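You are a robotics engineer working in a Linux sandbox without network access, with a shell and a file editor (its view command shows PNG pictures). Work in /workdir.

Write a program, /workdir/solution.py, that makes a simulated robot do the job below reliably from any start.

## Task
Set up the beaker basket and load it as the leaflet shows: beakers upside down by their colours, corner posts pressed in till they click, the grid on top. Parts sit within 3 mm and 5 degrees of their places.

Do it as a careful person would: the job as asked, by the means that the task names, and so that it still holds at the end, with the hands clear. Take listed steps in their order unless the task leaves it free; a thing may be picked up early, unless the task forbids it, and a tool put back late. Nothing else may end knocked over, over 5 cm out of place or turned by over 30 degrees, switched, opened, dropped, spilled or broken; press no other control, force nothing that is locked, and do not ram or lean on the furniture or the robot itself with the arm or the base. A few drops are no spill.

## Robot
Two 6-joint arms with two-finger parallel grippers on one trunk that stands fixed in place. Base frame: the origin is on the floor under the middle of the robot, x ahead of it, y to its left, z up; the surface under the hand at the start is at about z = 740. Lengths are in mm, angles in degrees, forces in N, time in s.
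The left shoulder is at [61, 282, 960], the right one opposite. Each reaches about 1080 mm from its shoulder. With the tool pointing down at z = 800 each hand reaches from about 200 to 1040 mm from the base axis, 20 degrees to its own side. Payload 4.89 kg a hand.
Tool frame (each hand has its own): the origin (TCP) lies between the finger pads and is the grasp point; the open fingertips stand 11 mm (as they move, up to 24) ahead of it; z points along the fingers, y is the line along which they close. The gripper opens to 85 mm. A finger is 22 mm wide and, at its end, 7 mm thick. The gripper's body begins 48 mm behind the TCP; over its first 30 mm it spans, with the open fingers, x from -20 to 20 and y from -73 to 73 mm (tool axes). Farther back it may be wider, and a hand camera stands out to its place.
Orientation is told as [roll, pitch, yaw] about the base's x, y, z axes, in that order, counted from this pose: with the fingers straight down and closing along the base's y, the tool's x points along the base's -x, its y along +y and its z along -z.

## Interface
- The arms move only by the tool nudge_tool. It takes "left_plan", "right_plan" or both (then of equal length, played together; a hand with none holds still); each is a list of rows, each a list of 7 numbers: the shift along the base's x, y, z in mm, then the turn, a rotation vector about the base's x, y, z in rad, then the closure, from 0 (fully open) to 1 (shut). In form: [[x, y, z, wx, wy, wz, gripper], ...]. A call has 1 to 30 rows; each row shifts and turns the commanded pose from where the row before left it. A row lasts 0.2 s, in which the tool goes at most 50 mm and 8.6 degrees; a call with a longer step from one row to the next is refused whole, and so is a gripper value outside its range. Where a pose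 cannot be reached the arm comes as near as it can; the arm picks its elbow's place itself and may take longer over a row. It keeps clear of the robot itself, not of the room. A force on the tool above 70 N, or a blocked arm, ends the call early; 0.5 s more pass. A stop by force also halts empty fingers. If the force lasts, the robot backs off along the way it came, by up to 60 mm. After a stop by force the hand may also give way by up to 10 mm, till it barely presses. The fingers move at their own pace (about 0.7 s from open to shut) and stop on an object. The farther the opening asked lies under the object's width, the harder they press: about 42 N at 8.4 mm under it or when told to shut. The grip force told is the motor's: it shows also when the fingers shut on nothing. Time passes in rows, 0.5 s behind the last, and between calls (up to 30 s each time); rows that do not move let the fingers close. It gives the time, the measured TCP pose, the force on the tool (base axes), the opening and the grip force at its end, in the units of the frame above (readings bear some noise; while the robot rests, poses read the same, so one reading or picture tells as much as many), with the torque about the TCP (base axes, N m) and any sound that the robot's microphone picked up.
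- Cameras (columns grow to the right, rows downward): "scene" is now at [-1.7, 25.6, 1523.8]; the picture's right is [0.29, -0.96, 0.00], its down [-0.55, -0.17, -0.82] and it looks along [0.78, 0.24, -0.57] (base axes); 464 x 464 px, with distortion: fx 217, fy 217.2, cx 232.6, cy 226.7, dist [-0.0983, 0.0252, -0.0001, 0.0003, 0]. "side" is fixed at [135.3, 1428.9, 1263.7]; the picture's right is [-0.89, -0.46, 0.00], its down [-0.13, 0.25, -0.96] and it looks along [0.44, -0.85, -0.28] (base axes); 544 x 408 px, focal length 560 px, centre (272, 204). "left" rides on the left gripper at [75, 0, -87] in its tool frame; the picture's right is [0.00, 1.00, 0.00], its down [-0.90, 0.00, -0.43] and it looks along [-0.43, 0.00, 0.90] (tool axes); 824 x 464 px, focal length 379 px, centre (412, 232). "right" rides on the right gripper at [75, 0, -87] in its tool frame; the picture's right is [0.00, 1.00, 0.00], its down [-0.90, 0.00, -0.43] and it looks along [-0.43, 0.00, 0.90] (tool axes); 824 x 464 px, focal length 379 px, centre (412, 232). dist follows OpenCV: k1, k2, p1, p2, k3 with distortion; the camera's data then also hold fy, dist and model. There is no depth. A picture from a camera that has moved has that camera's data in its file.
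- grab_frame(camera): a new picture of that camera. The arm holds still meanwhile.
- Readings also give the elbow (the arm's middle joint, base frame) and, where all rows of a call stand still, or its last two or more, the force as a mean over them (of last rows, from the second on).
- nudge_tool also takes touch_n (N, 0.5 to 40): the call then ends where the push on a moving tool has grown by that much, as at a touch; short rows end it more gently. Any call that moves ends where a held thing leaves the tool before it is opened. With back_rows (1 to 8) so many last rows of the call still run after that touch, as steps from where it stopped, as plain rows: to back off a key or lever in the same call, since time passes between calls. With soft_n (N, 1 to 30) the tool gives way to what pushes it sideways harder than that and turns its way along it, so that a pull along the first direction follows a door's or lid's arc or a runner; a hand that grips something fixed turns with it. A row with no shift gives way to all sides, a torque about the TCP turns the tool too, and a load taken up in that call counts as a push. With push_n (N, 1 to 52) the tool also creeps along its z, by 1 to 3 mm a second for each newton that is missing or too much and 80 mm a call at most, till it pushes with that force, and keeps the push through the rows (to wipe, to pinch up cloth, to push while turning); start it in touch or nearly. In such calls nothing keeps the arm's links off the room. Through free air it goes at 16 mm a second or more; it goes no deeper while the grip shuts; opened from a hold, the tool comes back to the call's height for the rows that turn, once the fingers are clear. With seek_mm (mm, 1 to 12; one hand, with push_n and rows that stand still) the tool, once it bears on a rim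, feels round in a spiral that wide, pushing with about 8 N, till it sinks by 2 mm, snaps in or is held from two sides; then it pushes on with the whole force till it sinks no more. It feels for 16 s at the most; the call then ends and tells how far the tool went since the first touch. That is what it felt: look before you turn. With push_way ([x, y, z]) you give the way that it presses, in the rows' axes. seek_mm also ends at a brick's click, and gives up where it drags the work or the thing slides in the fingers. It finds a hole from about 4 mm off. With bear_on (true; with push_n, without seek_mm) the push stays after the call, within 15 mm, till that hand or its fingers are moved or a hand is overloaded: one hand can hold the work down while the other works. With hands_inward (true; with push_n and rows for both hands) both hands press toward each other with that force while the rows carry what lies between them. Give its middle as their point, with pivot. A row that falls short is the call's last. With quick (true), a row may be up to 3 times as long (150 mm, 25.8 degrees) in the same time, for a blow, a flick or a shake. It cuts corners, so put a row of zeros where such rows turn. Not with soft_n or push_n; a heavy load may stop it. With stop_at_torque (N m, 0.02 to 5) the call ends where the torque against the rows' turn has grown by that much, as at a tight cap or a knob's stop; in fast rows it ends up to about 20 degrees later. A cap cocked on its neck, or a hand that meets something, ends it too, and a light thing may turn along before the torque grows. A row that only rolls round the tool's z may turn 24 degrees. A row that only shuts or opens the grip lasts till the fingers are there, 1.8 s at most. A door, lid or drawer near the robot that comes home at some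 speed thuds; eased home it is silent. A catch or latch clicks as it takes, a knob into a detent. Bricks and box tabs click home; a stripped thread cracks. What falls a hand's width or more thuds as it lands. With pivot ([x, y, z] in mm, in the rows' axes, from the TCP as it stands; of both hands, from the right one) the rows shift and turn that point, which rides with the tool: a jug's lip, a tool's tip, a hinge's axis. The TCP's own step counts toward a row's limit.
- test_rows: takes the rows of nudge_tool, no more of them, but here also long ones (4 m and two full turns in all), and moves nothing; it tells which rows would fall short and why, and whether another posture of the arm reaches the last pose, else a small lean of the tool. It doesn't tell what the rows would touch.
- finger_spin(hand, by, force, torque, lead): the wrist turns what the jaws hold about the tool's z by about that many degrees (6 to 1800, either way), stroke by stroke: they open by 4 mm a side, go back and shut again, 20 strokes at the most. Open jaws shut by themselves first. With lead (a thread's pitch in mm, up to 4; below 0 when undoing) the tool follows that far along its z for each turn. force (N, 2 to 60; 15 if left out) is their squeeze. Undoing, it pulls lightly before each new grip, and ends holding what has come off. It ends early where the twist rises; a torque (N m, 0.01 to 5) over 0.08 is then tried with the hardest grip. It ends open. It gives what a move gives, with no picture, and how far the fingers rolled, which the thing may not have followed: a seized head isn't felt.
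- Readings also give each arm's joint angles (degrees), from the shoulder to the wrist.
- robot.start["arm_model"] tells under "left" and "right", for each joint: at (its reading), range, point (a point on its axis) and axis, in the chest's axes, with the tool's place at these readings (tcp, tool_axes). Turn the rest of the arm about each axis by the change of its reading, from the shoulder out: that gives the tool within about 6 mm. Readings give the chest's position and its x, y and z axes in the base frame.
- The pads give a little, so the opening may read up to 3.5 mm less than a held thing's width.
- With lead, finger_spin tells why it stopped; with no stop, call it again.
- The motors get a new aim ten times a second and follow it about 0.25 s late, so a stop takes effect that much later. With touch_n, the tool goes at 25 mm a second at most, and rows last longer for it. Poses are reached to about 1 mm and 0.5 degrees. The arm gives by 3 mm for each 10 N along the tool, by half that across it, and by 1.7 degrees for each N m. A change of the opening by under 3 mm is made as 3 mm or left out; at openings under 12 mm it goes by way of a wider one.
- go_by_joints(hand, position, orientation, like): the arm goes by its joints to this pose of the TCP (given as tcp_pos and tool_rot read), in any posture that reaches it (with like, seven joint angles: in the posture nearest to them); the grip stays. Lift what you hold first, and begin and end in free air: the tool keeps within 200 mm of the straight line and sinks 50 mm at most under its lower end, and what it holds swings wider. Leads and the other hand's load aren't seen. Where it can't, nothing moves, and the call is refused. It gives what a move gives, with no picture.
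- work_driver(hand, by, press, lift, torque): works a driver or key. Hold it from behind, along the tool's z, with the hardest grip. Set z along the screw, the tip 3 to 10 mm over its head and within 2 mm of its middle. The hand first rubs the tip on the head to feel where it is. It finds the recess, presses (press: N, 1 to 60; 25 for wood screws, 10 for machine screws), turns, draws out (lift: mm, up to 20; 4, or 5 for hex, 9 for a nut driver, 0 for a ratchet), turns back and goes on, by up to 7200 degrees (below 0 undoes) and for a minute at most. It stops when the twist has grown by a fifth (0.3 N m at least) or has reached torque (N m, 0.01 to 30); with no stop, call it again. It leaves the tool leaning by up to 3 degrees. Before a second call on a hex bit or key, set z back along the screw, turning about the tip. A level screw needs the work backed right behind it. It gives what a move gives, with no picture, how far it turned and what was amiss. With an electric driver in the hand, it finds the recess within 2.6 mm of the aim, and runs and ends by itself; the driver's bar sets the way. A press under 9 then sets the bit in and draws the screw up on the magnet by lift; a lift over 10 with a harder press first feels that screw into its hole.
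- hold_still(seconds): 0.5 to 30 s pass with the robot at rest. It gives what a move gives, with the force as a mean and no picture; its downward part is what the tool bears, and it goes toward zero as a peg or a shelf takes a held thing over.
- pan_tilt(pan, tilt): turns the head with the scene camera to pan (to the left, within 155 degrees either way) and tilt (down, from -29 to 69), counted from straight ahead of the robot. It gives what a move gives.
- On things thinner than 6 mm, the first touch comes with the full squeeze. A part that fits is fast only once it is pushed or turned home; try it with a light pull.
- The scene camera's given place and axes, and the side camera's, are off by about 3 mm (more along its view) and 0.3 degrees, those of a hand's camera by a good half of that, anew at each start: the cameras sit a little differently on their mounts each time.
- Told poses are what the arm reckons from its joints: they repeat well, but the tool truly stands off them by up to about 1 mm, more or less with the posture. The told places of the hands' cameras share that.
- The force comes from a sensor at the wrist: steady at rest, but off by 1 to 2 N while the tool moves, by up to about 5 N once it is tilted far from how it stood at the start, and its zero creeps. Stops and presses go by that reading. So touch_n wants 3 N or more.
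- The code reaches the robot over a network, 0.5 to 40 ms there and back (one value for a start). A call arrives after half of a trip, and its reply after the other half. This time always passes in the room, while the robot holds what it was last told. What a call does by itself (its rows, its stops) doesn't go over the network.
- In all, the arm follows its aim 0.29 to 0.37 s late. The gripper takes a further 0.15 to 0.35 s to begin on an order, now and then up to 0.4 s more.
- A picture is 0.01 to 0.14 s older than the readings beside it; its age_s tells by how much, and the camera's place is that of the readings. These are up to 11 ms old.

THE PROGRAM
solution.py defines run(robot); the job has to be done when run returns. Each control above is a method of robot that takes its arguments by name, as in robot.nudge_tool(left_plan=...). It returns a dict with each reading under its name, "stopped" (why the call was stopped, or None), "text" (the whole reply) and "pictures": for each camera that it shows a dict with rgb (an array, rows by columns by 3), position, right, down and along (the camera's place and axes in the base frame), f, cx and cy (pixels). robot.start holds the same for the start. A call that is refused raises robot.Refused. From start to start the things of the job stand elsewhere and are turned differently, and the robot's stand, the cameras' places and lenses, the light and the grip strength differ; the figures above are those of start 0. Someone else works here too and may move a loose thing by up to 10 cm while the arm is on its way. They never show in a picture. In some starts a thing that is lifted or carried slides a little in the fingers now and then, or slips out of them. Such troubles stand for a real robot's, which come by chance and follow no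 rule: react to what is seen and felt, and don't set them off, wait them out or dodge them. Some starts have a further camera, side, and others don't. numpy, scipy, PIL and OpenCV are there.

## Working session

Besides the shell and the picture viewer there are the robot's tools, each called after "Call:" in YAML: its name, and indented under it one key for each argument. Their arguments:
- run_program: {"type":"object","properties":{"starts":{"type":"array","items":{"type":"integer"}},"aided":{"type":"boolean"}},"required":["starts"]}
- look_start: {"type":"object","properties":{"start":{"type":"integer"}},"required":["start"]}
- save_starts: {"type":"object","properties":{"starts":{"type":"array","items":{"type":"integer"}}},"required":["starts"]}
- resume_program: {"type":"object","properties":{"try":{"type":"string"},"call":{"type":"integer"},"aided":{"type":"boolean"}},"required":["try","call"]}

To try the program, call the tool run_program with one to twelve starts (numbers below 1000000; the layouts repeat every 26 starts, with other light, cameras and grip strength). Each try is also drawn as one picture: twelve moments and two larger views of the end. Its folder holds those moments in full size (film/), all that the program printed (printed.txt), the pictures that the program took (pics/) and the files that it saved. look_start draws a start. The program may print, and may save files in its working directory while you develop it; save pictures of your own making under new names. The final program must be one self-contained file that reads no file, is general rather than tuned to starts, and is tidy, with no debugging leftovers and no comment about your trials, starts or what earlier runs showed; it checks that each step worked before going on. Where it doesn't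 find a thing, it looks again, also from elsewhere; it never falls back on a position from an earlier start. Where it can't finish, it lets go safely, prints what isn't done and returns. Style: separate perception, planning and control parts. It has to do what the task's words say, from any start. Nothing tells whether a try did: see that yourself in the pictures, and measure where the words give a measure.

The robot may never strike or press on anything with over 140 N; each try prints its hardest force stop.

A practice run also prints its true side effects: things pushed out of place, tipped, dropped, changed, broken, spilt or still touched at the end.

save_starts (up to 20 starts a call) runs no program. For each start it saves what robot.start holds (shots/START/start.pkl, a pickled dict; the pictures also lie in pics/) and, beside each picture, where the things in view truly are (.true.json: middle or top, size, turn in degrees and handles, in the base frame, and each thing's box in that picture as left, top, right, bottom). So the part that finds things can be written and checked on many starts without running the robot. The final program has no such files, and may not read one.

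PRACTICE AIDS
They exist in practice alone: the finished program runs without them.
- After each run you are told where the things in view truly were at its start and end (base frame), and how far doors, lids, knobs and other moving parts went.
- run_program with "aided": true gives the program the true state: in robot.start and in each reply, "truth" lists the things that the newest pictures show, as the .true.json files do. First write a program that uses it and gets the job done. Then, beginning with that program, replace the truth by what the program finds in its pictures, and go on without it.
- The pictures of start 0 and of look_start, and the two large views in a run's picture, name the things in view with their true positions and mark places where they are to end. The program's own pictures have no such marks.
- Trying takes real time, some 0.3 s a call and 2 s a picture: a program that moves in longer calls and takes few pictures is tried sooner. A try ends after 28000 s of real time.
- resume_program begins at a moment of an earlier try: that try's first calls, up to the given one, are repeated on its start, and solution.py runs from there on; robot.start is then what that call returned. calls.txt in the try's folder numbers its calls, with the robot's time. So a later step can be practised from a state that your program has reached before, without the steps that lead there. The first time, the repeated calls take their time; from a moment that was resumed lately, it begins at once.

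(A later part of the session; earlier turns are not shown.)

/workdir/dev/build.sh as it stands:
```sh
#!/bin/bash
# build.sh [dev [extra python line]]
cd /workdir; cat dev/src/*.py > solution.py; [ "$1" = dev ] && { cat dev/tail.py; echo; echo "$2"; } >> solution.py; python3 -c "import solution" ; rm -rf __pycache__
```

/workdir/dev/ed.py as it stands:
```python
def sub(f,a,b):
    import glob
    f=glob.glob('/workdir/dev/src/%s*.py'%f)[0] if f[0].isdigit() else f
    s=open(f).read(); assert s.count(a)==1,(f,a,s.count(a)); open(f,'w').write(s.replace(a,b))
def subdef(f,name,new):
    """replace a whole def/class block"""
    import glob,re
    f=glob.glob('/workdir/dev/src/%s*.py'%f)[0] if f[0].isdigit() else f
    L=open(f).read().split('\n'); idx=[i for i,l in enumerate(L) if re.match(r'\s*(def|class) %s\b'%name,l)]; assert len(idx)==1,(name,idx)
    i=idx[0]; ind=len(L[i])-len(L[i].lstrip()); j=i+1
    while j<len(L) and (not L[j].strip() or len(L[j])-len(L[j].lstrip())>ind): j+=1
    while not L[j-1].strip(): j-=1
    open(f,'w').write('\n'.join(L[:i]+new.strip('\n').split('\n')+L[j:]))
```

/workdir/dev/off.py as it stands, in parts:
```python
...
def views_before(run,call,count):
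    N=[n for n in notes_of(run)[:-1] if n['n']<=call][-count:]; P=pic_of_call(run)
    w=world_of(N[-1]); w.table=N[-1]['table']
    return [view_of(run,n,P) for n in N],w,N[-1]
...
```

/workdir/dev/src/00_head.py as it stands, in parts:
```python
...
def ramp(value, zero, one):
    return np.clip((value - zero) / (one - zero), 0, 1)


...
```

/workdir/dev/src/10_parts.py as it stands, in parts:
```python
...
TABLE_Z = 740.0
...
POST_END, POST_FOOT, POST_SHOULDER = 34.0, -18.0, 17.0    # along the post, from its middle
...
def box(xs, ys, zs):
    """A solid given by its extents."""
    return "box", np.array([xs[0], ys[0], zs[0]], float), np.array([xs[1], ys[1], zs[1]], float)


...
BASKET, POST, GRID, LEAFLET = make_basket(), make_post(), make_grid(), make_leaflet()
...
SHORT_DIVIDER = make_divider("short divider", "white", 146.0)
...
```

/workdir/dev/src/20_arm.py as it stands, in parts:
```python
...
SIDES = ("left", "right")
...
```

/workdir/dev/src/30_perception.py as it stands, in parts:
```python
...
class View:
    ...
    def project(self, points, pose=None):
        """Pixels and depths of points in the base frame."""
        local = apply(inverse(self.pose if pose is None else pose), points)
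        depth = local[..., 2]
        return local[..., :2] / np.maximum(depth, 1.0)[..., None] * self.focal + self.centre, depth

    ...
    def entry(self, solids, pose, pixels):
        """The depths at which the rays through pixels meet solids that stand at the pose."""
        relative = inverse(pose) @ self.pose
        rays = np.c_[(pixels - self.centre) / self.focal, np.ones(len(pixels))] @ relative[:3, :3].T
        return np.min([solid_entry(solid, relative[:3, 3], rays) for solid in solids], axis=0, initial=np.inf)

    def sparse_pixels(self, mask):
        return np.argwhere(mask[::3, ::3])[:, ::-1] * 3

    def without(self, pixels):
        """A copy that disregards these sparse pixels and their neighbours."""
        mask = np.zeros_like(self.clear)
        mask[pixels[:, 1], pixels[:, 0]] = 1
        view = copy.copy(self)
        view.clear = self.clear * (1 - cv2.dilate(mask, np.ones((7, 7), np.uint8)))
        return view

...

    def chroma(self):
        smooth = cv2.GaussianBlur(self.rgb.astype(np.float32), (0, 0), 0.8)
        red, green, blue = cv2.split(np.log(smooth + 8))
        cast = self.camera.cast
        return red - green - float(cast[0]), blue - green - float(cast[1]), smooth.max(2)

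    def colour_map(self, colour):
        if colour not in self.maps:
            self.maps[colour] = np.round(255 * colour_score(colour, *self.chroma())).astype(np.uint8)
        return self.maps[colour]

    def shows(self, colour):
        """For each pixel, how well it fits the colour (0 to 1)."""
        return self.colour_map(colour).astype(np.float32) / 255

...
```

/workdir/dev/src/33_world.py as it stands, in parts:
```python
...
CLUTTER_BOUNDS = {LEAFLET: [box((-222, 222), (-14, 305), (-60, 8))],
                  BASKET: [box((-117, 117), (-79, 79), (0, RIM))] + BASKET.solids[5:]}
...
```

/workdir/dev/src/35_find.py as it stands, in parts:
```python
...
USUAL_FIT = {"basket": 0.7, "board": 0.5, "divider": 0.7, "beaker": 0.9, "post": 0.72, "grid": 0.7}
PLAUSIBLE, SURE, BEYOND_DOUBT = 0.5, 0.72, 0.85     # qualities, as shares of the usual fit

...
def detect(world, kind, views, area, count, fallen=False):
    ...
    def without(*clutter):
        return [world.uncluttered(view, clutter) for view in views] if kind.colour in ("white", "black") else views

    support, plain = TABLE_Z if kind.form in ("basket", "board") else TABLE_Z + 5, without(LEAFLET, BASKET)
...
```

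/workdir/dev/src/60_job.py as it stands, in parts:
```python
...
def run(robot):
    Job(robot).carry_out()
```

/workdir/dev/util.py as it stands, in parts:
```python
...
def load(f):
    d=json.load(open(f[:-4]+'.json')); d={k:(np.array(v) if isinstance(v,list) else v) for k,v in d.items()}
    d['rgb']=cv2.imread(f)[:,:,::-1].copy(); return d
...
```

View /workdir/runs/018_start89/pics/000_right.png

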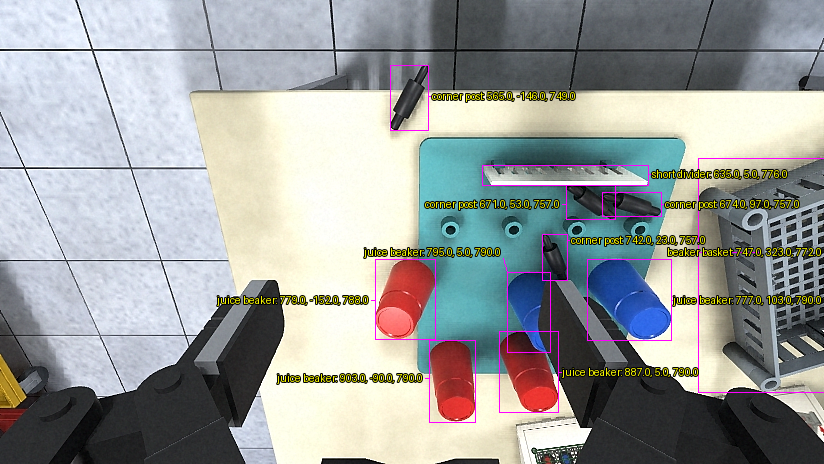

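```bash
cd /workdir && grep -n "take_stock\|look_around\|locate.*post\|NONE\|RELAY\|Trouble\|basket is\|Not done" runs/013_start63/printed.txt | cut -c1-200; for r in runs/01[3-7]_start*; do echo -n "$r: "; grep take_stock $r/printed.txt | head -1 | sed 's/.*take_stock//' | awk '{c=0; for(i=1;i<=NF;i++) if($i ~ /^co/) {c++; s=s" "$i}; print NF, c, s}'; done; cat dev/util.py | head -40; ls shots/11 shots/11/*
```

```text
1:41 take_stock ba1.15 le0.76 gr1.67 be1.60 lo1.25 ho1.16 re0.92 re0.88 re0.86 re0.55 bl1.00 bl0.91 sh1.10 sh0.85 co0.98 co0.91 co0.75
68:288 look_around [770.3   5.3 748. ] lacking ['corner post']
69:297 look_around [760.3 645.7 748. ] lacking ['corner post']
70:305 look_around [746.7 323.9 789. ] lacking ['corner post']
71:349 locate left True corner post q1.22 (true-est -0.5 -0.6 0.0 y0.0 t1.0)
82:383 locate left True corner post q1.02 (true-est -0.1 -0.9 0.0 y0.0 t0.0)
92:410 transfer RELAY [671.5  53.4 757.7] to [764.5  21.2 775.4]
93:415 locate right True corner post q0.90 (true-est -0.6 0.4 0.0 y0.0 t-0.0)
94:415 transfer RELAY [671.6  52.6 757. ] to [764.5  21.2 775.4]
98:435 locate left True corner post q0.95 (true-est -0.1 -0.3 0.0 y0.0 t0.0)
109:468 locate left True corner post q1.08 (true-est -0.3 -0.2 0.1 y0.0 t0.0)
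128:The basket is set up and loaded.
runs/013_start54: 18 4  co1.17 co0.94 co0.79 co0.71
runs/013_start55: 17 3  co1.22 co0.88 co0.86
runs/013_start56: 18 4  co0.94 co0.85 co0.84 co0.82
runs/013_start57: 18 4  co1.03 co0.99 co0.92 co0.86
runs/013_start58: 18 4  co1.01 co0.97 co0.94 co0.81
runs/013_start59: 18 4  co1.14 co0.96 co0.85 co0.72
runs/013_start60: 18 4  co1.21 co0.98 co0.91 co0.82
runs/013_start61: 18 4  co1.35 co1.16 co0.91 co0.68
runs/013_start62: 18 4  co1.10 co0.92 co0.90 co0.80
runs/013_start63: 17 3  co0.98 co0.91 co0.75
runs/013_start64: 18 4  co1.00 co0.86 co0.86 co0.82
runs/013_start65: 18 4  co1.11 co0.94 co0.90 co0.84
runs/014_start66: 18 4  co1.07 co1.05 co1.00 co0.96
runs/014_start67: 18 4  co0.95 co0.78 co0.78 co0.73
runs/014_start68: 18 4  co1.06 co1.01 co0.97 co0.75
runs/014_start69: 18 4  co1.13 co1.11 co1.10 co1.04
runs/014_start70: 18 4  co1.09 co0.96 co0.94 co0.92
runs/014_start71: 18 4  co1.06 co1.05 co0.97 co0.91
runs/014_start72: 18 4  co1.11 co1.07 co1.07 co1.06
runs/014_start73: 18 4  co1.19 co1.12 co1.11 co0.73
runs/014_start74: 18 4  co1.08 co1.04 co1.02 co0.92
runs/014_start75: 18 4  co1.10 co1.04 co1.01 co0.99
runs/014_start76: 18 4  co1.09 co1.06 co1.04 co1.03
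runs/014_start77: 18 4  co1.09 co1.07 co1.04 co1.00
runs/015_start60: 18 4  co1.11 co1.09 co1.03 co0.93
runs/016_start78: 18 4  co1.07 co1.03 co1.00 co0.99
runs/016_start79: 18 4  co1.13 co1.13 co1.06 co1.03
runs/016_start80: 18 4  co1.12 co1.05 co1.02 co0.97
runs/016_start81: 18 4  co1.10 co1.09 co1.02 co0.63
runs/016_start82: 18 4  co1.11 co1.06 co1.03 co0.94
runs/016_start83: 18 4  co1.06 co1.05 co1.01 co0.97
runs/016_start84: 18 4  co1.08 co1.02 co0.93 co0.90
runs/016_start85: 18 4  co1.03 co0.95 co0.95 co0.88
runs/016_start86: 18 4  co1.10 co1.10 co1.05 co0.78
runs/016_start87: 18 4  co1.07 co1.06 co0.95 co0.80
runs/017_start88: 18 4  co1.16 co1.16 co1.15 co1.07
runs/017_start89: 17 3  co1.08 co1.00 co1.00
runs/017_start90: 18 4  co1.06 co1.00 co1.00 co0.93
runs/017_start91: 18 4  co1.11 co1.06 co1.05 co1.00
runs/017_start92: 18 4  co1.05 co1.03 co1.03 co1.00
runs/017_start93: 18 4  co1.17 co1.06 co1.03 co0.57
runs/017_start94: 18 4  co1.09 co1.04 co0.97 co0.96
runs/017_start95: 18 4  co1.17 co1.14 co1.01 co1.00
import cv2,json,numpy as np
def load(f):
    d=json.load(open(f[:-4]+'.json')); d={k:(np.array(v) if isinstance(v,list) else v) for k,v in d.items()}
    d['rgb']=cv2.imread(f)[:,:,::-1].copy(); return d
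def proj(d,P):
    q=(np.asarray(P)-d['position'])@np.array([d['right'],d['down'],d['along']]).T
    return q[...,:2]/q[...,2:]*d['f']+[d['cx']-.5,d['cy']-.5]
def rect(d,o,u,v,ur,vr,k,grid=10,lab=20,gamma=1):
    a=np.arange(ur[0],ur[1],1/k);b=np.arange(vr[0],vr[1],1/k)
    P=np.array(o)+a[None,:,None]*np.array(u)+b[:,None,None]*np.array(v)
    m=proj(d,P).astype(np.float32)
    im=cv2.remap(d['rgb'][:,:,::-1],m[...,0],m[...,1],cv2.INTER_CUBIC)
    im=(255*(im/255.)**gamma).astype(np.uint8)
    o=im.copy()
    for x in range(int(np.ceil(ur[0]/grid))*grid,ur[1],grid):
        cv2.line(o,(int((x-ur[0])*k),0),(int((x-ur[0])*k),9999),(0,255,255) if x%lab else (0,0,255))
    for x in range(int(np.ceil(vr[0]/grid))*grid,vr[1],grid):
        cv2.line(o,(0,int((x-vr[0])*k)),(9999,int((x-vr[0])*k)),(0,255,255) if x%lab else (0,0,255))
    im=cv2.addWeighted(im,.75,o,.25,0)
    for x in range(int(np.ceil(ur[0]/lab))*lab,ur[1],lab): cv2.putText(im,str(x),(int((x-ur[0])*k),10),0,.35,(255,0,255))
    for x in range(int(np.ceil(vr[0]/lab))*lab,vr[1],lab): cv2.putText(im,str(x),(0,int((x-vr[0])*k)),0,.35,(255,0,255))
    return im
import pickle,glob
def datasets():
    return sorted(glob.glob('/workdir/runs/00[67]_*/data.pkl'))
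def dataset(f):
    data,truth=pickle.load(open(f,'rb'))
    for d in data: d[4]['rgb']=cv2.imdecode(d[4]['rgb'],1)
    return data,truth
shots/11/start.pkl

shots/11:
pics
start.pkl

shots/11/pics:
000_left.json
000_left.png
000_left.true.json
000_right.json
000_right.png
000_right.true.json
000_scene.json
000_scene.png
000_scene.true.json
000_side.json
000_side.png
000_side.true.json
```

```bash
cd /workdir && dev/build.sh dev "MAX_TROUBLES=2; MAX_MOVES=4; DROP={'divider':0.5,'beaker':0.25,'post':0.35,'grid':0.5,'max':1,'far':420}" && cat dev/t_fall.py dev/t_stock.py; du -sh runs dev shots
```

```text
exec(open('/workdir/dev/off.py').read())
# run:call:kindname  -> fallen detection from the 4 views before the call
rows=[]
for arg in sys.argv[1:]:
    r,call,name=arg.split(':'); run='/workdir/runs/'+r; kind=next(k for n,k in KINDS.items() if name in n)
    V,w,N=views_before(run,int(call),4)
    tn={'beaker':'juice beaker'}.get(kind.form,kind.name)
    T=[t for t in N['truth'] if t['name']==tn]
    w.things=[t for t in w.things if t.kind is not kind or min([np.linalg.norm(t.middle-x['centre']) for x in T]+[99])<5 and not os.environ.get('ALL') or t.placed]
    T=[t for t in T if all(np.linalg.norm(o.middle-t['centre'])>6 for o in w.things)]
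    c=np.mean([v.pose[:3,3]+v.pose[:3,2]*(760-v.pose[2,3])/v.pose[2,2] for v in V],0); area=area_around(c,170)
    print(arg,'true',[(np.round(t['centre']),t['yaw'],t['tilt']) for t in T])
    for f,a in ((detect,(1,)),(detect,(1,True))):
        t0=time.time(); F=f(w,kind,V,area,*a)
        print('   ',f.__name__,'%.1fs'%(time.time()-t0),[(t.middle,'q%.2f'%t.quality,round(heading(t.pose[:3,0])),round(angle_between(t.pose[:3,2],Z))) for t in F])
    p=F[0].middle if F else np.array(T[0]['centre']) if T else c
    rows.append(np.hstack([cut(overlay(v,[(kind,t.pose) for t in F],k),v.project(p)[0]*k,170) for v in V for k in [min(3,150/(kind.radius+15)/v.scale_at(p))]]))
cv2.imwrite('/tmp/a.png',np.vstack(rows))
exec(open('/workdir/dev/off.py').read())
NAME={'beaker':'juice beaker'}
for run in sys.argv[1:]:
    V,w0,T=survey_of(run); w=World(); w.table=w0.table; w.things=[t for t in w0.things if t.kind in(BASKET,LEAFLET)]
    print(run[-7:],end=' '); t0=time.time(); w.things+=detect(w,BARE_BOARD,V[:9],WORK_AREA,2)
    for kind,n in PART_COUNTS.items():
        if kind.form=='beaker' or kind is POST and 0: pass
        if kind is POST: identify_boards(w); print([(b.kind.name[0],round(b.quality,1),round(heading(b.pose[:3,1]))) for b in w.boards],end=' ')
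        PLAUSIBLE=0.2; th=detect(w,kind,V[:9],WORK_AREA,n+1); PLAUSIBLE=0.55
        ts=[t for t in T if t['name']==NAME.get(kind.form,kind.name)]
        e=[min([np.linalg.norm(t['centre']-x.middle-Z*3.5*(kind is GRID)) for t in ts]+[999]) for x in th]
        print('|',kind.name[:4],' '.join('%.2f/%.0f'%(x.quality,d) if d<12 else '(%.2f)'%x.quality for x,d in zip(th,e)),end=' ')
        w.things+=[x for x in th[:n] if x.quality>PLAUSIBLE]
    print('%.0fs'%(time.time()-t0),flush=True)
320M	runs
536K	dev
135M	shots
```

Call:
run_program:
  starts: [89,91,81]
  aided: true

```text
start 89: the program ran to its end; ended at 164 s after 83 calls; force stops 0; side effects: none; picture: runs/019_start89/film.png
truly, at the start (base frame, mm): beaker basket middle [747.0, 323.0, 772.0], turned -154.0 degrees; long divider middle [686.0, 651.0, 776.0], turned -95.0 degrees; short divider middle [626.0, 656.0, 776.0], turned -95.0 degrees; short divider middle [635.0, 5.0, 776.0], turned -90.0 degrees; juice beaker middle [887.0, 5.0, 790.0], turned -90.0 degrees; juice beaker middle [777.0, 103.0, 790.0], turned -112.0 degrees; juice beaker middle [779.0, -152.0, 788.0], turned -99.0 degrees; juice beaker middle [903.0, -90.0, 790.0], turned -178.0 degrees; juice beaker middle [795.0, 5.0, 790.0], turned -90.0 degrees; juice beaker middle [887.0, 97.0, 790.0], turned -90.0 degrees; hold-down grid middle [826.0, 639.0, 770.0], turned -95.0 degrees; corner post middle [674.0, 97.0, 757.0], turned -17.0 degrees; corner post middle [671.0, 53.0, 757.0], turned -33.0 degrees; corner post middle [742.0, 23.0, 757.0], turned -62.0 degrees; corner post middle [565.0, -146.0, 749.0], turned -120.0 degrees; beaker basket grid board middle [761.0, 644.0, 752.0], turned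 -95.0 degrees
truly, at the end (base frame, mm): beaker basket middle [747.0, 323.0, 772.0], turned -154.0 degrees; long divider middle [756.0, 489.0, 759.0], turned -141.0 degrees; short divider middle [626.0, 656.0, 776.0], turned -95.0 degrees; short divider middle [635.0, 5.0, 776.0], turned -90.0 degrees; juice beaker middle [887.0, 5.0, 790.0], turned -90.0 degrees; juice beaker middle [777.0, 103.0, 790.0], turned -112.0 degrees; juice beaker middle [779.0, -152.0, 788.0], turned -99.0 degrees; juice beaker middle [903.0, -90.0, 790.0], turned -178.0 degrees; juice beaker middle [795.0, 5.0, 790.0], turned -90.0 degrees; juice beaker middle [887.0, 97.0, 790.0], turned -90.0 degrees; hold-down grid middle [826.0, 639.0, 770.0], turned -95.0 degrees; corner post middle [674.0, 97.0, 757.0], turned -17.0 degrees; corner post middle [671.0, 53.0, 757.0], turned -33.0 degrees; corner post middle [742.0, 23.0, 757.0], turned -62.0 degrees; corner post middle [565.0, -146.0, 749.0], turned -120.0 degrees; beaker basket grid board middle [761.0, 644.0, 752.0], turned -95.0 degrees
                                                                                                                                                                                                                                                                                                                                                                                                                                                                                                                                                                                                                                                                                                                                                                                                                                                                                                                                                                                                                                                                                                                                                                                                                                                                                                                                                    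                                                                                                                                                                                                                                                                                                                                                                                                                                                                                                                                                                                                                                                                                                                                                                                                                                                                                                                                                                                                                                                                                                                                                                                                                                         cpu 27

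start 91: the program ran to its end; ended at 401 s after 203 calls; force stops 0; side effects: none; picture: runs/019_start91/film.png
truly, at the start (base frame, mm): beaker basket middle [781.0, 111.0, 772.0], turned -90.0 degrees; long divider middle [699.0, 426.0, 776.0], turned -87.0 degrees; short divider middle [639.0, 423.0, 776.0], turned -87.0 degrees; short divider middle [635.0, -195.0, 776.0], turned -90.0 degrees; juice beaker middle [887.0, -195.0, 790.0], turned -90.0 degrees; juice beaker middle [773.0, -85.0, 790.0], turned -36.0 degrees; juice beaker middle [795.0, -287.0, 790.0], turned -90.0 degrees; juice beaker middle [1031.0, -238.0, 782.0], turned 129.0 degrees; juice beaker middle [795.0, -195.0, 790.0], turned -90.0 degrees; juice beaker middle [887.0, -103.0, 790.0], turned -90.0 degrees; hold-down grid middle [840.0, 432.0, 770.0], turned -87.0 degrees; corner post middle [683.0, -93.0, 757.0], turned 2.0 degrees; corner post middle [710.0, -195.0, 757.0], turned 57.0 degrees; corner post middle [677.0, -236.0, 757.0], turned 35.0 degrees; corner post middle [737.0, -326.0, 757.0], turned 2.0 degrees; beaker basket beaker board middle [770.0, -195.0, 752.0], turned -90.0 degrees
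truly, at the end (base frame, mm): beaker basket middle [781.0, 111.0, 772.0], turned -90.0 degrees; long divider middle [781.0, 111.0, 776.0], turned 90.0 degrees; short divider middle [781.0, 73.0, 776.0], turned -180.0 degrees; short divider middle [660.0, -162.0, 766.0], turned -127.0 degrees; juice beaker middle [887.0, -195.0, 790.0], turned -90.0 degrees; juice beaker middle [773.0, -85.0, 790.0], turned -36.0 degrees; juice beaker middle [795.0, -287.0, 790.0], turned -90.0 degrees; juice beaker middle [1031.0, -238.0, 782.0], turned 129.0 degrees; juice beaker middle [795.0, -195.0, 790.0], turned -90.0 degrees; juice beaker middle [887.0, -103.0, 790.0], turned -90.0 degrees; hold-down grid middle [840.0, 432.0, 770.0], turned -87.0 degrees; corner post middle [683.0, -93.0, 757.0], turned 2.0 degrees; corner post middle [703.0, -205.0, 757.0], turned -122.0 degrees; corner post middle [667.0, -243.0, 757.0], turned -146.0 degrees; corner post middle [737.0, -326.0, 757.0], turned 2.0 degrees; beaker basket grid board middle [774.0, 429.0, 752.0], turned -87.0 degrees
                                                                                                                                                                                                                                                                                                                                                                                                                                                                                                                                                                                                                                                                                                                                                                                                                                                                                                                                                                                                                                                                                                                                                                                                                                                                                                                                                        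                                                                                                                                                                                                                                                                                                                                                                                                                                                                                                                                                                                                                                                                                                                                                                                                                                                                                                                                                                                                                                                                                                                                                                                                                                     cpu 57

start 81: the program ran to its end; ended at 302 s after 145 calls; force stops 0; side effects: none; picture: runs/019_start81/film.png
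truly, at the start (base frame, mm): beaker basket middle [835.0, 208.0, 772.0], turned -90.0 degrees; long divider middle [695.0, 515.0, 776.0], turned -90.0 degrees; short divider middle [635.0, 515.0, 776.0], turned -90.0 degrees; short divider middle [625.0, -106.0, 776.0], turned -92.0 degrees; juice beaker middle [891.0, -143.0, 790.0], turned -165.0 degrees; juice beaker middle [812.0, -23.0, 790.0], turned 178.0 degrees; juice beaker middle [753.0, -210.0, 790.0], turned -180.0 degrees; juice beaker middle [1090.0, -103.0, 782.0], turned -14.0 degrees; juice beaker middle [785.0, -113.0, 790.0], turned -92.0 degrees; juice beaker middle [900.0, -29.0, 790.0], turned 33.0 degrees; hold-down grid middle [836.0, 515.0, 770.0], turned -90.0 degrees; corner post middle [686.0, 89.0, 749.0], turned -81.0 degrees; corner post middle [721.0, -74.0, 757.0], turned -5.0 degrees; corner post middle [732.0, -126.0, 757.0], turned -29.0 degrees; corner post middle [687.0, -214.0, 783.0], turned -92.0 degrees; beaker basket beaker board middle [760.0, -112.0, 752.0], turned -92.0 degrees
truly, at the end (base frame, mm): beaker basket middle [835.0, 208.0, 772.0], turned -90.0 degrees; long divider middle [834.0, 208.0, 776.0], turned 90.0 degrees; short divider middle [834.0, 247.0, 776.0], turned 180.0 degrees; short divider middle [834.0, 170.0, 776.0], turned 0.0 degrees; juice beaker middle [796.0, 133.0, 790.0], turned -131.0 degrees; juice beaker middle [812.0, -23.0, 790.0], turned 178.0 degrees; juice beaker middle [753.0, -210.0, 790.0], turned -180.0 degrees; juice beaker middle [1090.0, -103.0, 782.0], turned -14.0 degrees; juice beaker middle [785.0, -113.0, 790.0], turned -92.0 degrees; juice beaker middle [900.0, -29.0, 790.0], turned 33.0 degrees; hold-down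 grid middle [836.0, 515.0, 770.0], turned -90.0 degrees; corner post middle [686.0, 89.0, 749.0], turned -81.0 degrees; corner post middle [724.0, -75.0, 757.0], turned -10.0 degrees; corner post middle [735.0, -128.0, 757.0], turned -24.0 degrees; corner post middle [687.0, -214.0, 783.0], turned -92.0 degrees; beaker basket grid board middle [770.0, 515.0, 752.0], turned -90.0 degrees
                                                                                                                                                                                                                                                                                                                                                                                                                                                                                                                                                                                                                                                                                                                                                                                                                                                                                                                                                                                                                                                                                                                                                                                                                                                                                                                                                                                                                                                                                                                                                                                                                                                                                                                                                                                                                                                                                                                                                                                                                                                                                         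                                                                                                                                                                                                                                                                                                                                                                                                                                                                                                    cpu 37
```

```bash
cd /workdir && cat > dev/keep.sh <<'EOF'
#!/bin/bash
# keep.sh run... : copies of the pictures outside runs/
cd /workdir; mkdir -p dev/keep; for r in "$@"; do cp -r runs/$r/pics dev/keep/$r; done
EOF
chmod +x dev/keep.sh; dev/keep.sh 019_start89 019_start91 019_start81; du -sh dev/keep; python3 dev/rep.py 019; tail -22 runs/019_start89/printed.txt | cut -c1-220; tail -25 runs/019_start91/printed.txt | cut -c1-200
```

```text
97M	dev/keep
== /019_start81 long 1.0 short 1.4 juice 169.5 corne 344.5 hold- 317.9 | ['Not done: red beaker, blue beaker, blue beaker, red beaker, red beaker, corner post, corner post, corner post, corner post, hold-down grid.']
== /019_start89 long 333.6 short 352.3 juice 288.3 corne 390.6 hold- 336.0 | ['Not done: long divider, short divider, short divider, red beaker, red beaker, blue beaker, blue beaker, red beaker, red beaker, corner post, corner post, corner post, corner post, hold-down grid.']
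     # 52 ['stopped in row 4 (left hand): the held thing left the tool; the commanded pose is now the measured one'] 
     odd juice beaker [779.0, -152.0, 788.0] yaw -99 tilt 13 seen 1 off 
     odd corner post [565.0, -146.0, 749.0] yaw -120 tilt 91 seen 169 off 
     # DROP 81 long divider [745.0, 435.7, 910.4] 
== /019_start91 long 0.0 short 76.0 juice 275.9 corne 380.3 hold- 336.6 | ['Not done: short divider, red beaker, red beaker, blue beaker, blue beaker, red beaker, red beaker, corner post, corner post, corner post, corner post, hold-down grid.']
     # DROP 84 short divider [721.0, -104.6, 910.6] 
     odd short divider [660.0, -162.0, 766.0] yaw -127 tilt 90 seen 63 off x5
     odd corner post [683.0, -93.0, 757.0] yaw 2 tilt 90 seen 97 off x5
    122 next_move NONE x6
    Trouble: no divider was found that can be taken. 
41 take_stock ba0.94 le0.73 gr1.66 be1.61 lo1.23 ho1.19 re1.06 re1.05 re1.03 re0.93 bl1.05 bl0.90 sh1.15 sh1.07 co1.12 co1.09 co1.03
46 locate left True long divider q1.29 (true-est -0.5 -0.3 -0.0 y-0.1 t-0.0)
49 is_still_there True d0.4 long divider q1.40 (true-est -0.3 -0.7 -0.0 y-0.1 t-0.0)
   # 52 ['stopped in row 4 (left hand): the held thing left the tool; the commanded pose is now the measured one']
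Trouble: the part slipped out of the fingers.
60 track_basket 3 basket q1.17 (true-est -0.5 -0.3 0.0 y0.5 t-0.0)
68 look_around [686.8 651.  830.1] lacking ['corner post']
      odd juice beaker [779.0, -152.0, 788.0] yaw -99 tilt 13 seen 1 off
      odd corner post [565.0, -146.0, 749.0] yaw -120 tilt 91 seen 169 off
72 locate left True long divider q1.30 (true-est -0.6 -0.4 -0.0 y0.1 t-0.0)
75 is_still_there True d0.3 long divider q1.38 (true-est -0.8 -0.5 -0.0 y0.1 t-0.0)
   # DROP 81 long divider [745.0, 435.7, 910.4]
Trouble: the part slipped out of the fingers.
Not done: long divider, short divider, short divider, red beaker, red beaker, blue beaker, blue beaker, red beaker, red beaker, corner post, corner post, corner post, corner post, hold-down grid.
                                                                                                                                                                                                                            
118 lower True left [ 0.2 -0.3 -0.5] lean 0 (true-est -0.7 0.0 0.5 y-0.2 t-0.1)
122 track_basket 2 basket q1.00 (true-est -0.2 -0.1 0.0 y-0.0 t-0.0)
122 misplaced False d0.3 a0.1 short divider q0.79 (true-est -0.3 -0.4 -0.1 y-0.1 t-0.0) free q0.84
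122 next_move NONE
142 next_move NONE
151 look_around [ 770.7 -195.3  748. ] lacking ['short divider']
      odd short divider [660.0, -162.0, 766.0] yaw -127 tilt 90 seen 63 off
      odd corner post [683.0, -93.0, 757.0] yaw 2 tilt 90 seen 97 off
151 next_move NONE
160 look_around [774.3 429.7 748. ] lacking ['short divider']
      odd short divider [660.0, -162.0, 766.0] yaw -127 tilt 90 seen 63 off
      odd corner post [683.0, -93.0, 757.0] yaw 2 tilt 90 seen 97 off
160 next_move NONE
168 look_around [781.2 111.1 789. ] lacking ['short divider']
      odd short divider [660.0, -162.0, 766.0] yaw -127 tilt 90 seen 63 off
      odd corner post [683.0, -93.0, 757.0] yaw 2 tilt 90 seen 97 off
168 next_move NONE
188 next_move NONE
Trouble: no divider was found that can be taken.
194 track_basket 3 basket q1.04 (true-est -0.4 -0.4 0.0 y0.0 t-0.0)
202 look_around [639.1 422.8 776. ] lacking ['short divider']
      odd short divider [660.0, -162.0, 766.0] yaw -127 tilt 90 seen 62 off
      odd corner post [683.0, -93.0, 757.0] yaw 2 tilt 90 seen 97 off
Not done: short divider, red beaker, red beaker, blue beaker, blue beaker, red beaker, red beaker, corner post, corner post, corner post, corner post, hold-down grid.
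                                                                                                                                                                                                        
```

```bash
cd /workdir && export OMP_NUM_THREADS=1 && python3 dev/t_fall.py 019_start91:151:short 019_start91:100:short
```

```text
019_start91:151:short true [(array([ 660., -162.,  766.]), -127.0, 90)]
    detect 0.7s []
    detect 1.4s []
019_start91:100:short true [(array([ 660., -162.,  766.]), -127.0, 90)]
    detect 0.7s []
    detect 1.5s []
```

View /tmp/a.png

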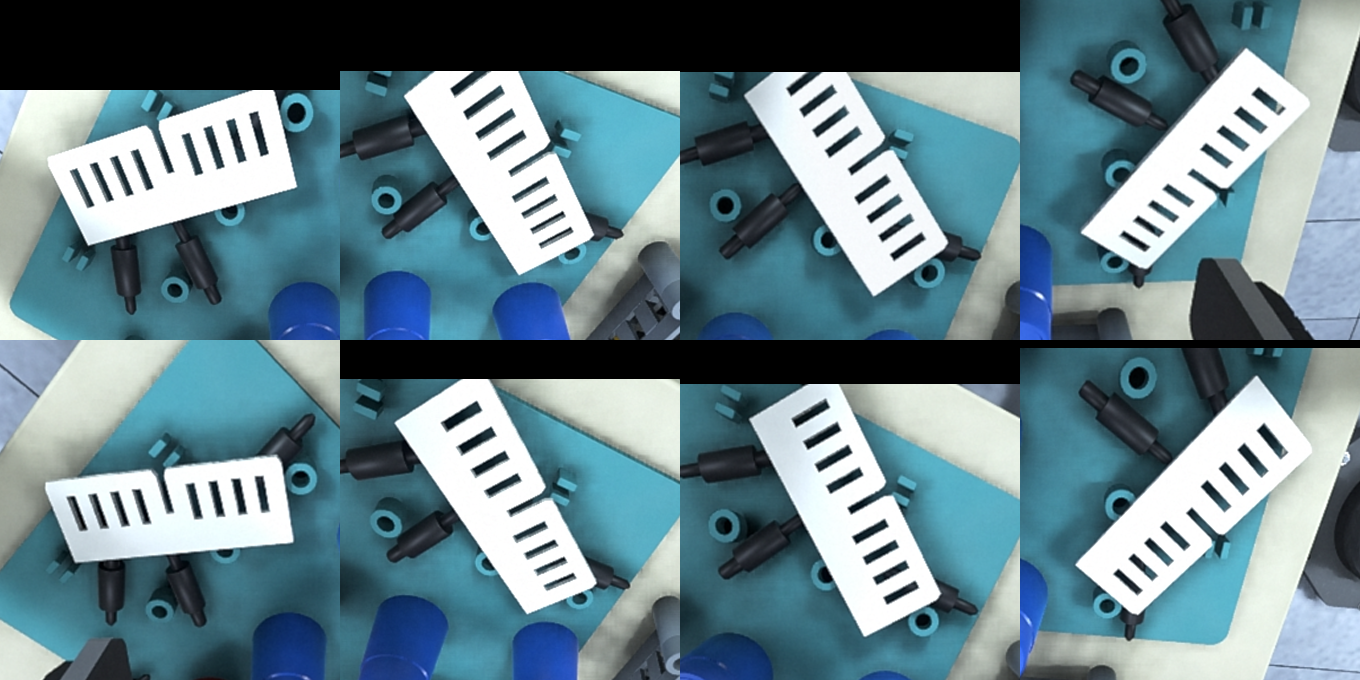

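```bash
cd /workdir && export OMP_NUM_THREADS=1 && cat > /tmp/t.py <<'EOF'
exec(open('/workdir/dev/off.py').read())
run='/workdir/runs/019_start91'
V,w,N=views_before(run,100,4)
print(V[0].camera.cast)
for v in V:
    r,b,l=v.chroma(); p=v.project(np.array([675,-172,768.]))[0].astype(int); print(v.rgb[p[1],p[0]],r[p[1],p[0]],b[p[1],p[0]],v.shows('white')[p[1],p[0]])
cv2.imwrite('/tmp/a.png',np.vstack([np.hstack([v.rgb[:,:,::-1],cv2.cvtColor(v.colour_map('white'),cv2.COLOR_GRAY2BGR)]) for v in V[:2]]))
for r in sorted(glob.glob('/workdir/runs/01[3-9]_*/notes.pkl')):
    N=pickle.load(open(r,'rb')); print(r[-16:-10],*[next(n['cast'] for n in N[12:] if n['side']==s) for s in SIDES],end=' | ')
EOF
python3 /tmp/t.py
```

```text
[-0.06  0.08]
[237 251 255] 0.0068198144 -0.06655475 1.0
[253 252 253] 0.0649744 -0.07663032 0.0
[246 255 255] 0.025696367 -0.07944318 0.5686275
[253 253 253] 0.061507314 -0.080394946 0.0
tart54 [-0.05  0.05] [-0.04  0.03] | tart55 [-0.05  0.03] [-0.01 -0.01] | tart56 [ 0.05 -0.05] [ 0.09 -0.07] | tart57 [-0.   -0.01] [-0.02  0.01] | tart58 [-0.02  0.01] [-0.06  0.02] | tart59 [0.03 0.01] [-0.04  0.04] | tart60 [ 0.04 -0.06] [-0.   -0.03] | tart61 [-0.02  0.01] [-0.06  0.02] | tart62 [-0.04  0.01] [-0.05  0.03] | tart63 [ 0.01 -0.05] [-0.06 -0.01] | tart64 [ 0.05 -0.06] [ 0.06 -0.06] | tart65 [-0.06  0.05] [-0.02  0.04] | tart66 [-0.02  0.06] [0.04 0.04] | tart67 [-0.03  0.06] [-0.03  0.08] | tart68 [ 0.03 -0.09] [ 0.07 -0.13] | tart69 [0.01 0.03] [-0.    0.04] | tart70 [-0.04  0.07] [-0.05  0.08] | tart71 [ 0.02 -0.05] [ 0.01 -0.04] | tart72 [-0.   -0.05] [ 0.01 -0.05] | tart73 [0.03 0.01] [-0.01  0.03] | tart74 [-0.02 -0.  ] [-0.02 -0.02] | tart75 [0.01 0.  ] [-0.04  0.05] | tart76 [-0.08  0.05] [-0.05  0.04] | tart77 [ 0.04 -0.01] [ 0.07 -0.03] | tart60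 [ 0.04 -0.06] [-0.   -0.03] | tart78 [-0.02  0.02] [0.   0.01] | tart79 [ 0.04 -0.07] [ 0.09 -0.1 ] | tart80 [ 0.02 -0.01] [-0.03  0.02] | tart81 [ 0.09 -0.08] [ 0.07 -0.05] | tart82 [0.   0.04] [-0.03  0.04] | tart83 [-0.03  0.05] [0.02 0.03] | tart84 [-0.01  0.02] [0.03 0.01] | tart85 [-0.01 -0.02] [-0.03 -0.01] | tart86 [ 0.02 -0.01] [-0.01  0.01] | tart87 [-0.02  0.06] [0.   0.02] | tart88 [-0.01 -0.04] [-0.01 -0.02] | tart89 [-0.04  0.04] [-0.  0.] | tart90 [-0.02 -0.03] [ 0.04 -0.07] | tart91 [-0.05  0.08] [-0.06  0.08] | tart92 [ 0.02 -0.01] [0.   0.01] | tart93 [-0.    0.01] [-0.02  0.02] | tart94 [-0.05  0.06] [-0.05  0.06] | tart95 [-0.02  0.09] [-0.    0.09] | tart81 [ 0.09 -0.08] [ 0.07 -0.05] | tart89 [-0.04  0.04] [-0.  0.] | tart91 [-0.05  0.08] [-0.06  0.08] | 
```

View /tmp/a.png

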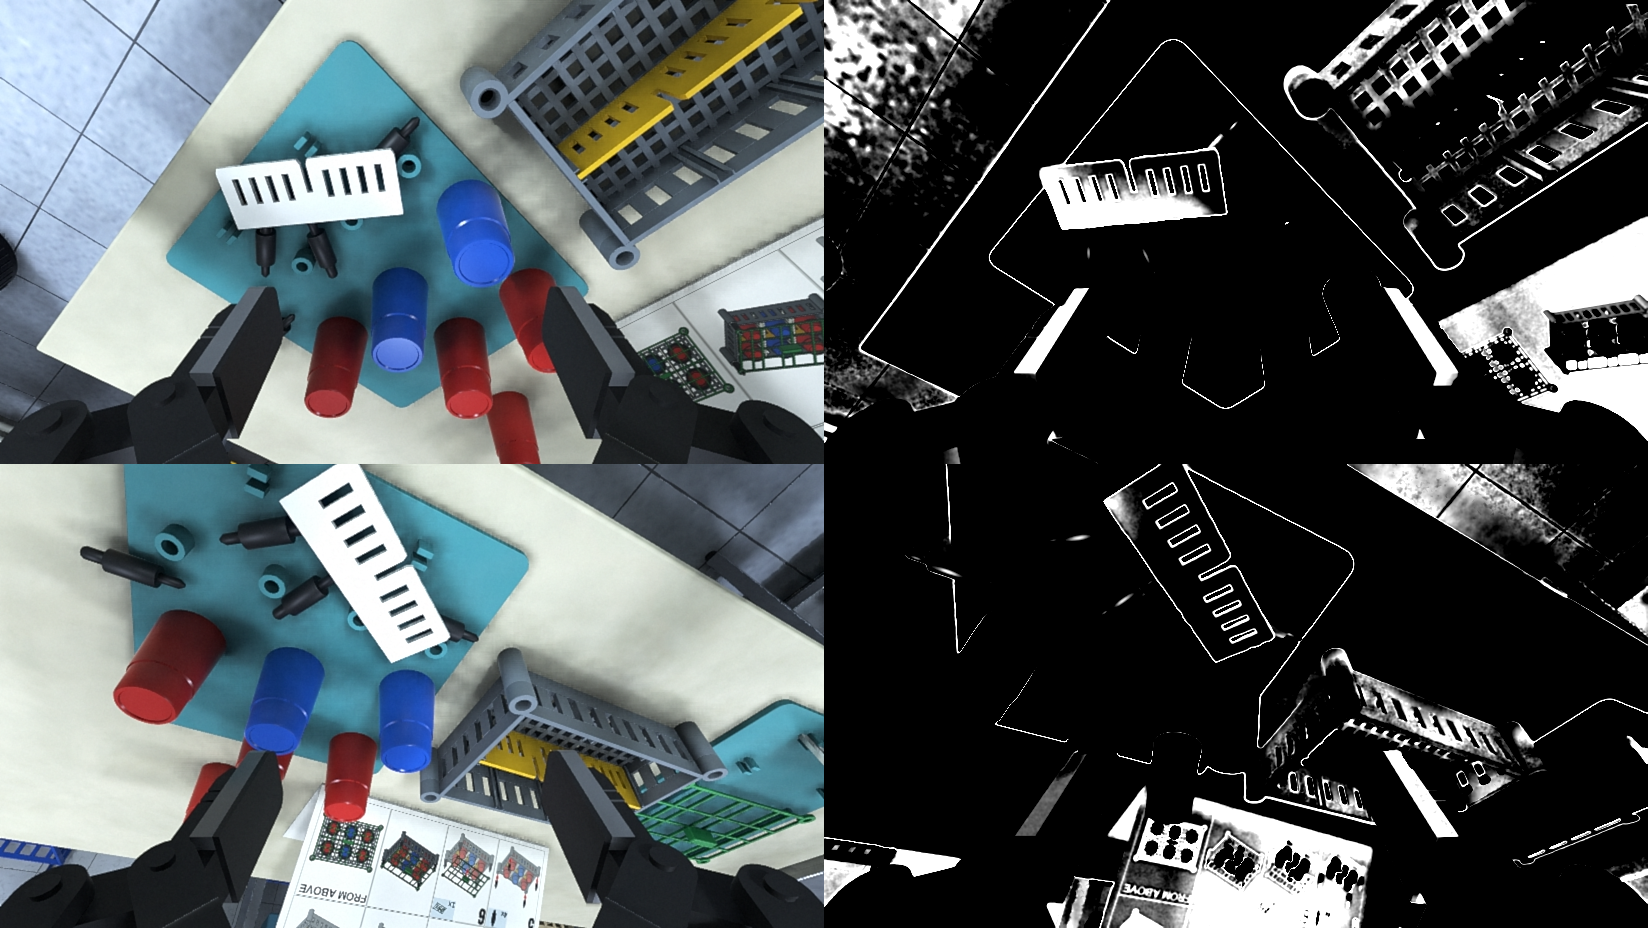

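```bash
cd /workdir && export OMP_NUM_THREADS=1 && cat > /tmp/t.py <<'EOF'
import cv2,glob,numpy as np
for f in sorted(glob.glob('/workdir/shots/*/pics/000_left.png')+glob.glob('/workdir/shots/*/pics/000_right.png')):
    m=cv2.GaussianBlur(cv2.imread(f).astype(np.float32),(0,0),.8).min(2)
    print(f.split('/')[3]+f[-9:-7],'%.1f/%.1f'%(100*(m>235).mean(),100*(m>245).mean()),end='  ')
for r in glob.glob('/workdir/dev/keep/*'):
    S=[]
    for f in glob.glob(r+'/*.png'):
        m=cv2.GaussianBlur(cv2.imread(f).astype(np.float32),(0,0),.8).min(2); S.append((round(100*(m>245).mean(),1),f[-14:]))
    print(r,sorted(S)[-3:])
EOF
python3 /tmp/t.py
```

```text
0_l 0.3/0.1  0ri 0.0/0.0  1_l 0.1/0.0  1ri 0.2/0.1  10_l 0.1/0.1  10ri 0.3/0.2  11_l 0.1/0.0  11ri 0.1/0.1  12_l 0.0/0.0  12ri 0.1/0.0  13_l 0.0/0.0  13ri 0.0/0.0  14_l 0.0/0.0  14ri 0.5/0.2  15_l 0.1/0.1  15ri 0.2/0.2  16_l 0.1/0.0  16ri 0.2/0.1  17_l 0.1/0.0  17ri 0.5/0.4  18_l 0.0/0.0  18ri 0.0/0.0  19_l 0.1/0.1  19ri 0.1/0.1  2_l 0.0/0.0  2ri 0.2/0.2  20_l 0.1/0.1  20ri 0.3/0.3  21_l 0.0/0.0  21ri 0.0/0.0  22_l 0.0/0.0  22ri 0.2/0.1  23_l 0.2/0.1  23ri 0.2/0.2  24_l 3.4/0.8  24ri 7.9/1.6  25_l 0.0/0.0  25ri 0.2/0.0  3_l 0.0/0.0  3ri 3.6/1.1  4_l 0.0/0.0  4ri 0.2/0.0  5_l 0.0/0.0  5ri 0.0/0.0  6_l 0.0/0.0  6ri 0.3/0.2  7_l 14.7/9.0  7ri 0.2/0.0  8_l 0.1/0.1  8ri 0.3/0.1  9_l 0.1/0.1  9ri 0.1/0.1  /workdir/dev/keep/019_start91 [(np.float64(5.3), '1/021_left.png'), (np.float64(7.2), '/174_right.png'), (np.float64(7.7), '/176_right.png')]
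/workdir/dev/keep/019_start89 [(np.float64(3.8), '/008_right.png'), (np.float64(5.6), '/049_right.png'), (np.float64(5.7), '/045_right.png')]
/workdir/dev/keep/019_start81 [(np.float64(0.0), '1/170_left.png'), (np.float64(0.1), '/070_right.png'), (np.float64(0.7), '/000_scene.png')]
```

```bash
cd /workdir && cat > /tmp/t.py <<'EOF'
import cv2,glob,numpy as np
R=[]
for f in ['shots/7/pics/000_left.png','shots/24/pics/000_right.png','dev/keep/019_start91/176_right.png','dev/keep/019_start91/021_left.png','dev/keep/019_start89/045_right.png','dev/keep/019_start89/008_right.png']:
    im=cv2.imread(f); m=cv2.GaussianBlur(im.astype(np.float32),(0,0),.8).min(2); im[m>245]=(255,0,255); R.append(cv2.resize(im,None,fx=.55,fy=.55))
cv2.imwrite('/tmp/a.png',np.vstack([np.hstack(R[:3]),np.hstack(R[3:])]))
EOF
python3 /tmp/t.py
```

```text
(no output)
```

View /tmp/a.png

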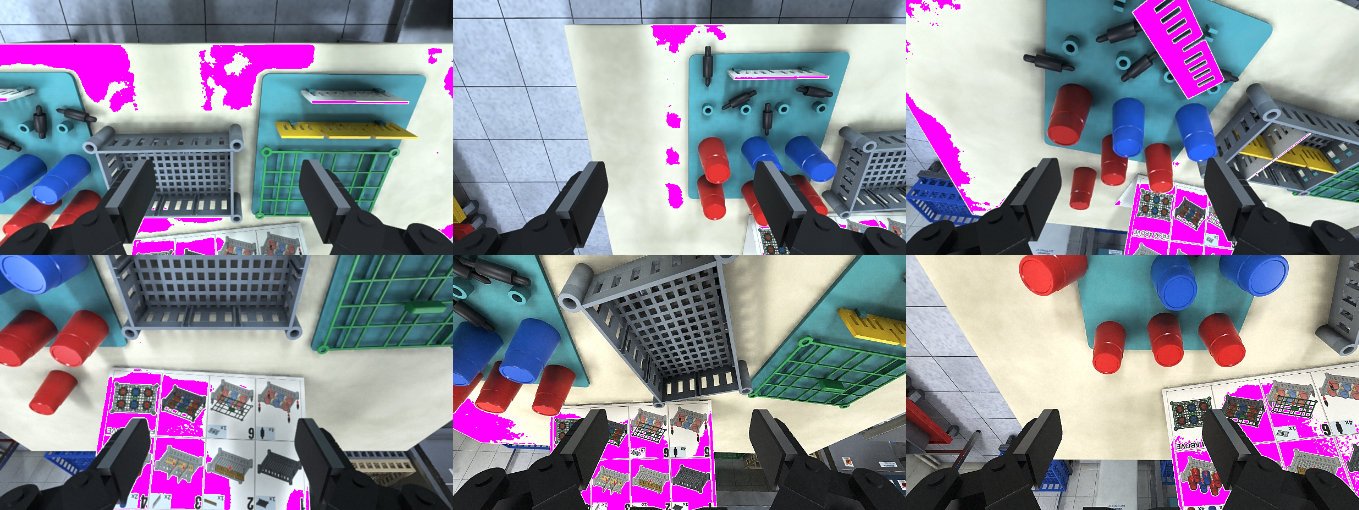

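```bash
cd /workdir && export OMP_NUM_THREADS=1 && cat > /tmp/e.py <<'EOF'
exec(open('/workdir/dev/ed.py').read())
subdef('30','chroma','''
    def chroma(self):
        """Redness, blueness and brightness of each pixel. A burnt-out channel counts as the pixel's strongest."""
        smooth = np.array(cv2.split(cv2.GaussianBlur(self.rgb.astype(np.float32), (0, 0), 0.8)))
        logs = np.log(smooth + 8) - np.float32(np.insert(self.camera.cast, 1, 0))[:, None, None]
        red, green, blue = logs + ramp(smooth, 246, 252) * (logs.max(0) - logs)
        return red - green, blue - green, smooth.max(0)
''')
subdef('33','uncluttered','''
    def uncluttered(self, view, clutter, overhang):
        """The view without the floor beyond an overhang and these kinds of things, which have white and black."""
        pixels = view.sparse_pixels(view.clear)
        top = box(*((low - overhang, high + overhang) for low, high in self.table), (TABLE_Z - 1, TABLE_Z))
        covered = np.isinf(view.entry([top], np.eye(4), pixels))
        for thing in self.things:
            if thing.kind in clutter:
                covered |= np.isfinite(view.entry(CLUTTER_BOUNDS[thing.kind], thing.pose, pixels))
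        return view.without(pixels[covered])
''')
sub('35','''        return [world.uncluttered(view, clutter) for view in views] if kind.colour in ("white", "black") else views
''','''        return [world.uncluttered(view, clutter, OVERHANGS[kind]) for view in views] if kind in OVERHANGS else views
''')
sub('35','''PLAUSIBLE, SURE,''','''OVERHANGS = {POST: POST_END, SHORT_DIVIDER: -5.0}   # how far beyond the table's edge these are looked for
PLAUSIBLE, SURE,''')
EOF
python3 /tmp/e.py; python3 dev/t_fall.py 019_start91:151:short 019_start91:100:short; python3 dev/t_stock.py runs/019_start{89,91,81}
```

```text
019_start91:151:short true [(array([ 660., -162.,  766.]), -127.0, 90)]
    detect 0.7s [(array([ 661.16, -162.44,  767.7 ]), 'q1.18', 53, 87)]
    detect 1.3s [(array([ 661.16, -162.44,  767.7 ]), 'q1.18', 53, 87)]
019_start91:100:short true [(array([ 660., -162.,  766.]), -127.0, 90)]
    detect 0.6s [(array([ 661.21, -162.31,  766.99]), 'q1.18', 53, 88)]
    detect 1.4s [(array([ 661.21, -162.31,  766.99]), 'q1.18', 53, 88)]Traceback (most recent call last):
  File "/workdir/dev/t_stock.py", line 4, in <module>
    V,w0,T=survey_of(run); w=World(); w.table=w0.table; w.things=[t for t in w0.things if t.kind in(BASKET,LEAFLET)]
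           ~~~~~~~~~^^^^^
  File "<string>", line 40, in survey_of
  File "/workdir/dev/src/33_world.py", line 24, in basket
    return self.of_kind(BASKET)[0]
           ~~~~~~~~~~~~~~~~~~~~^^^
IndexError: list index out of range
```

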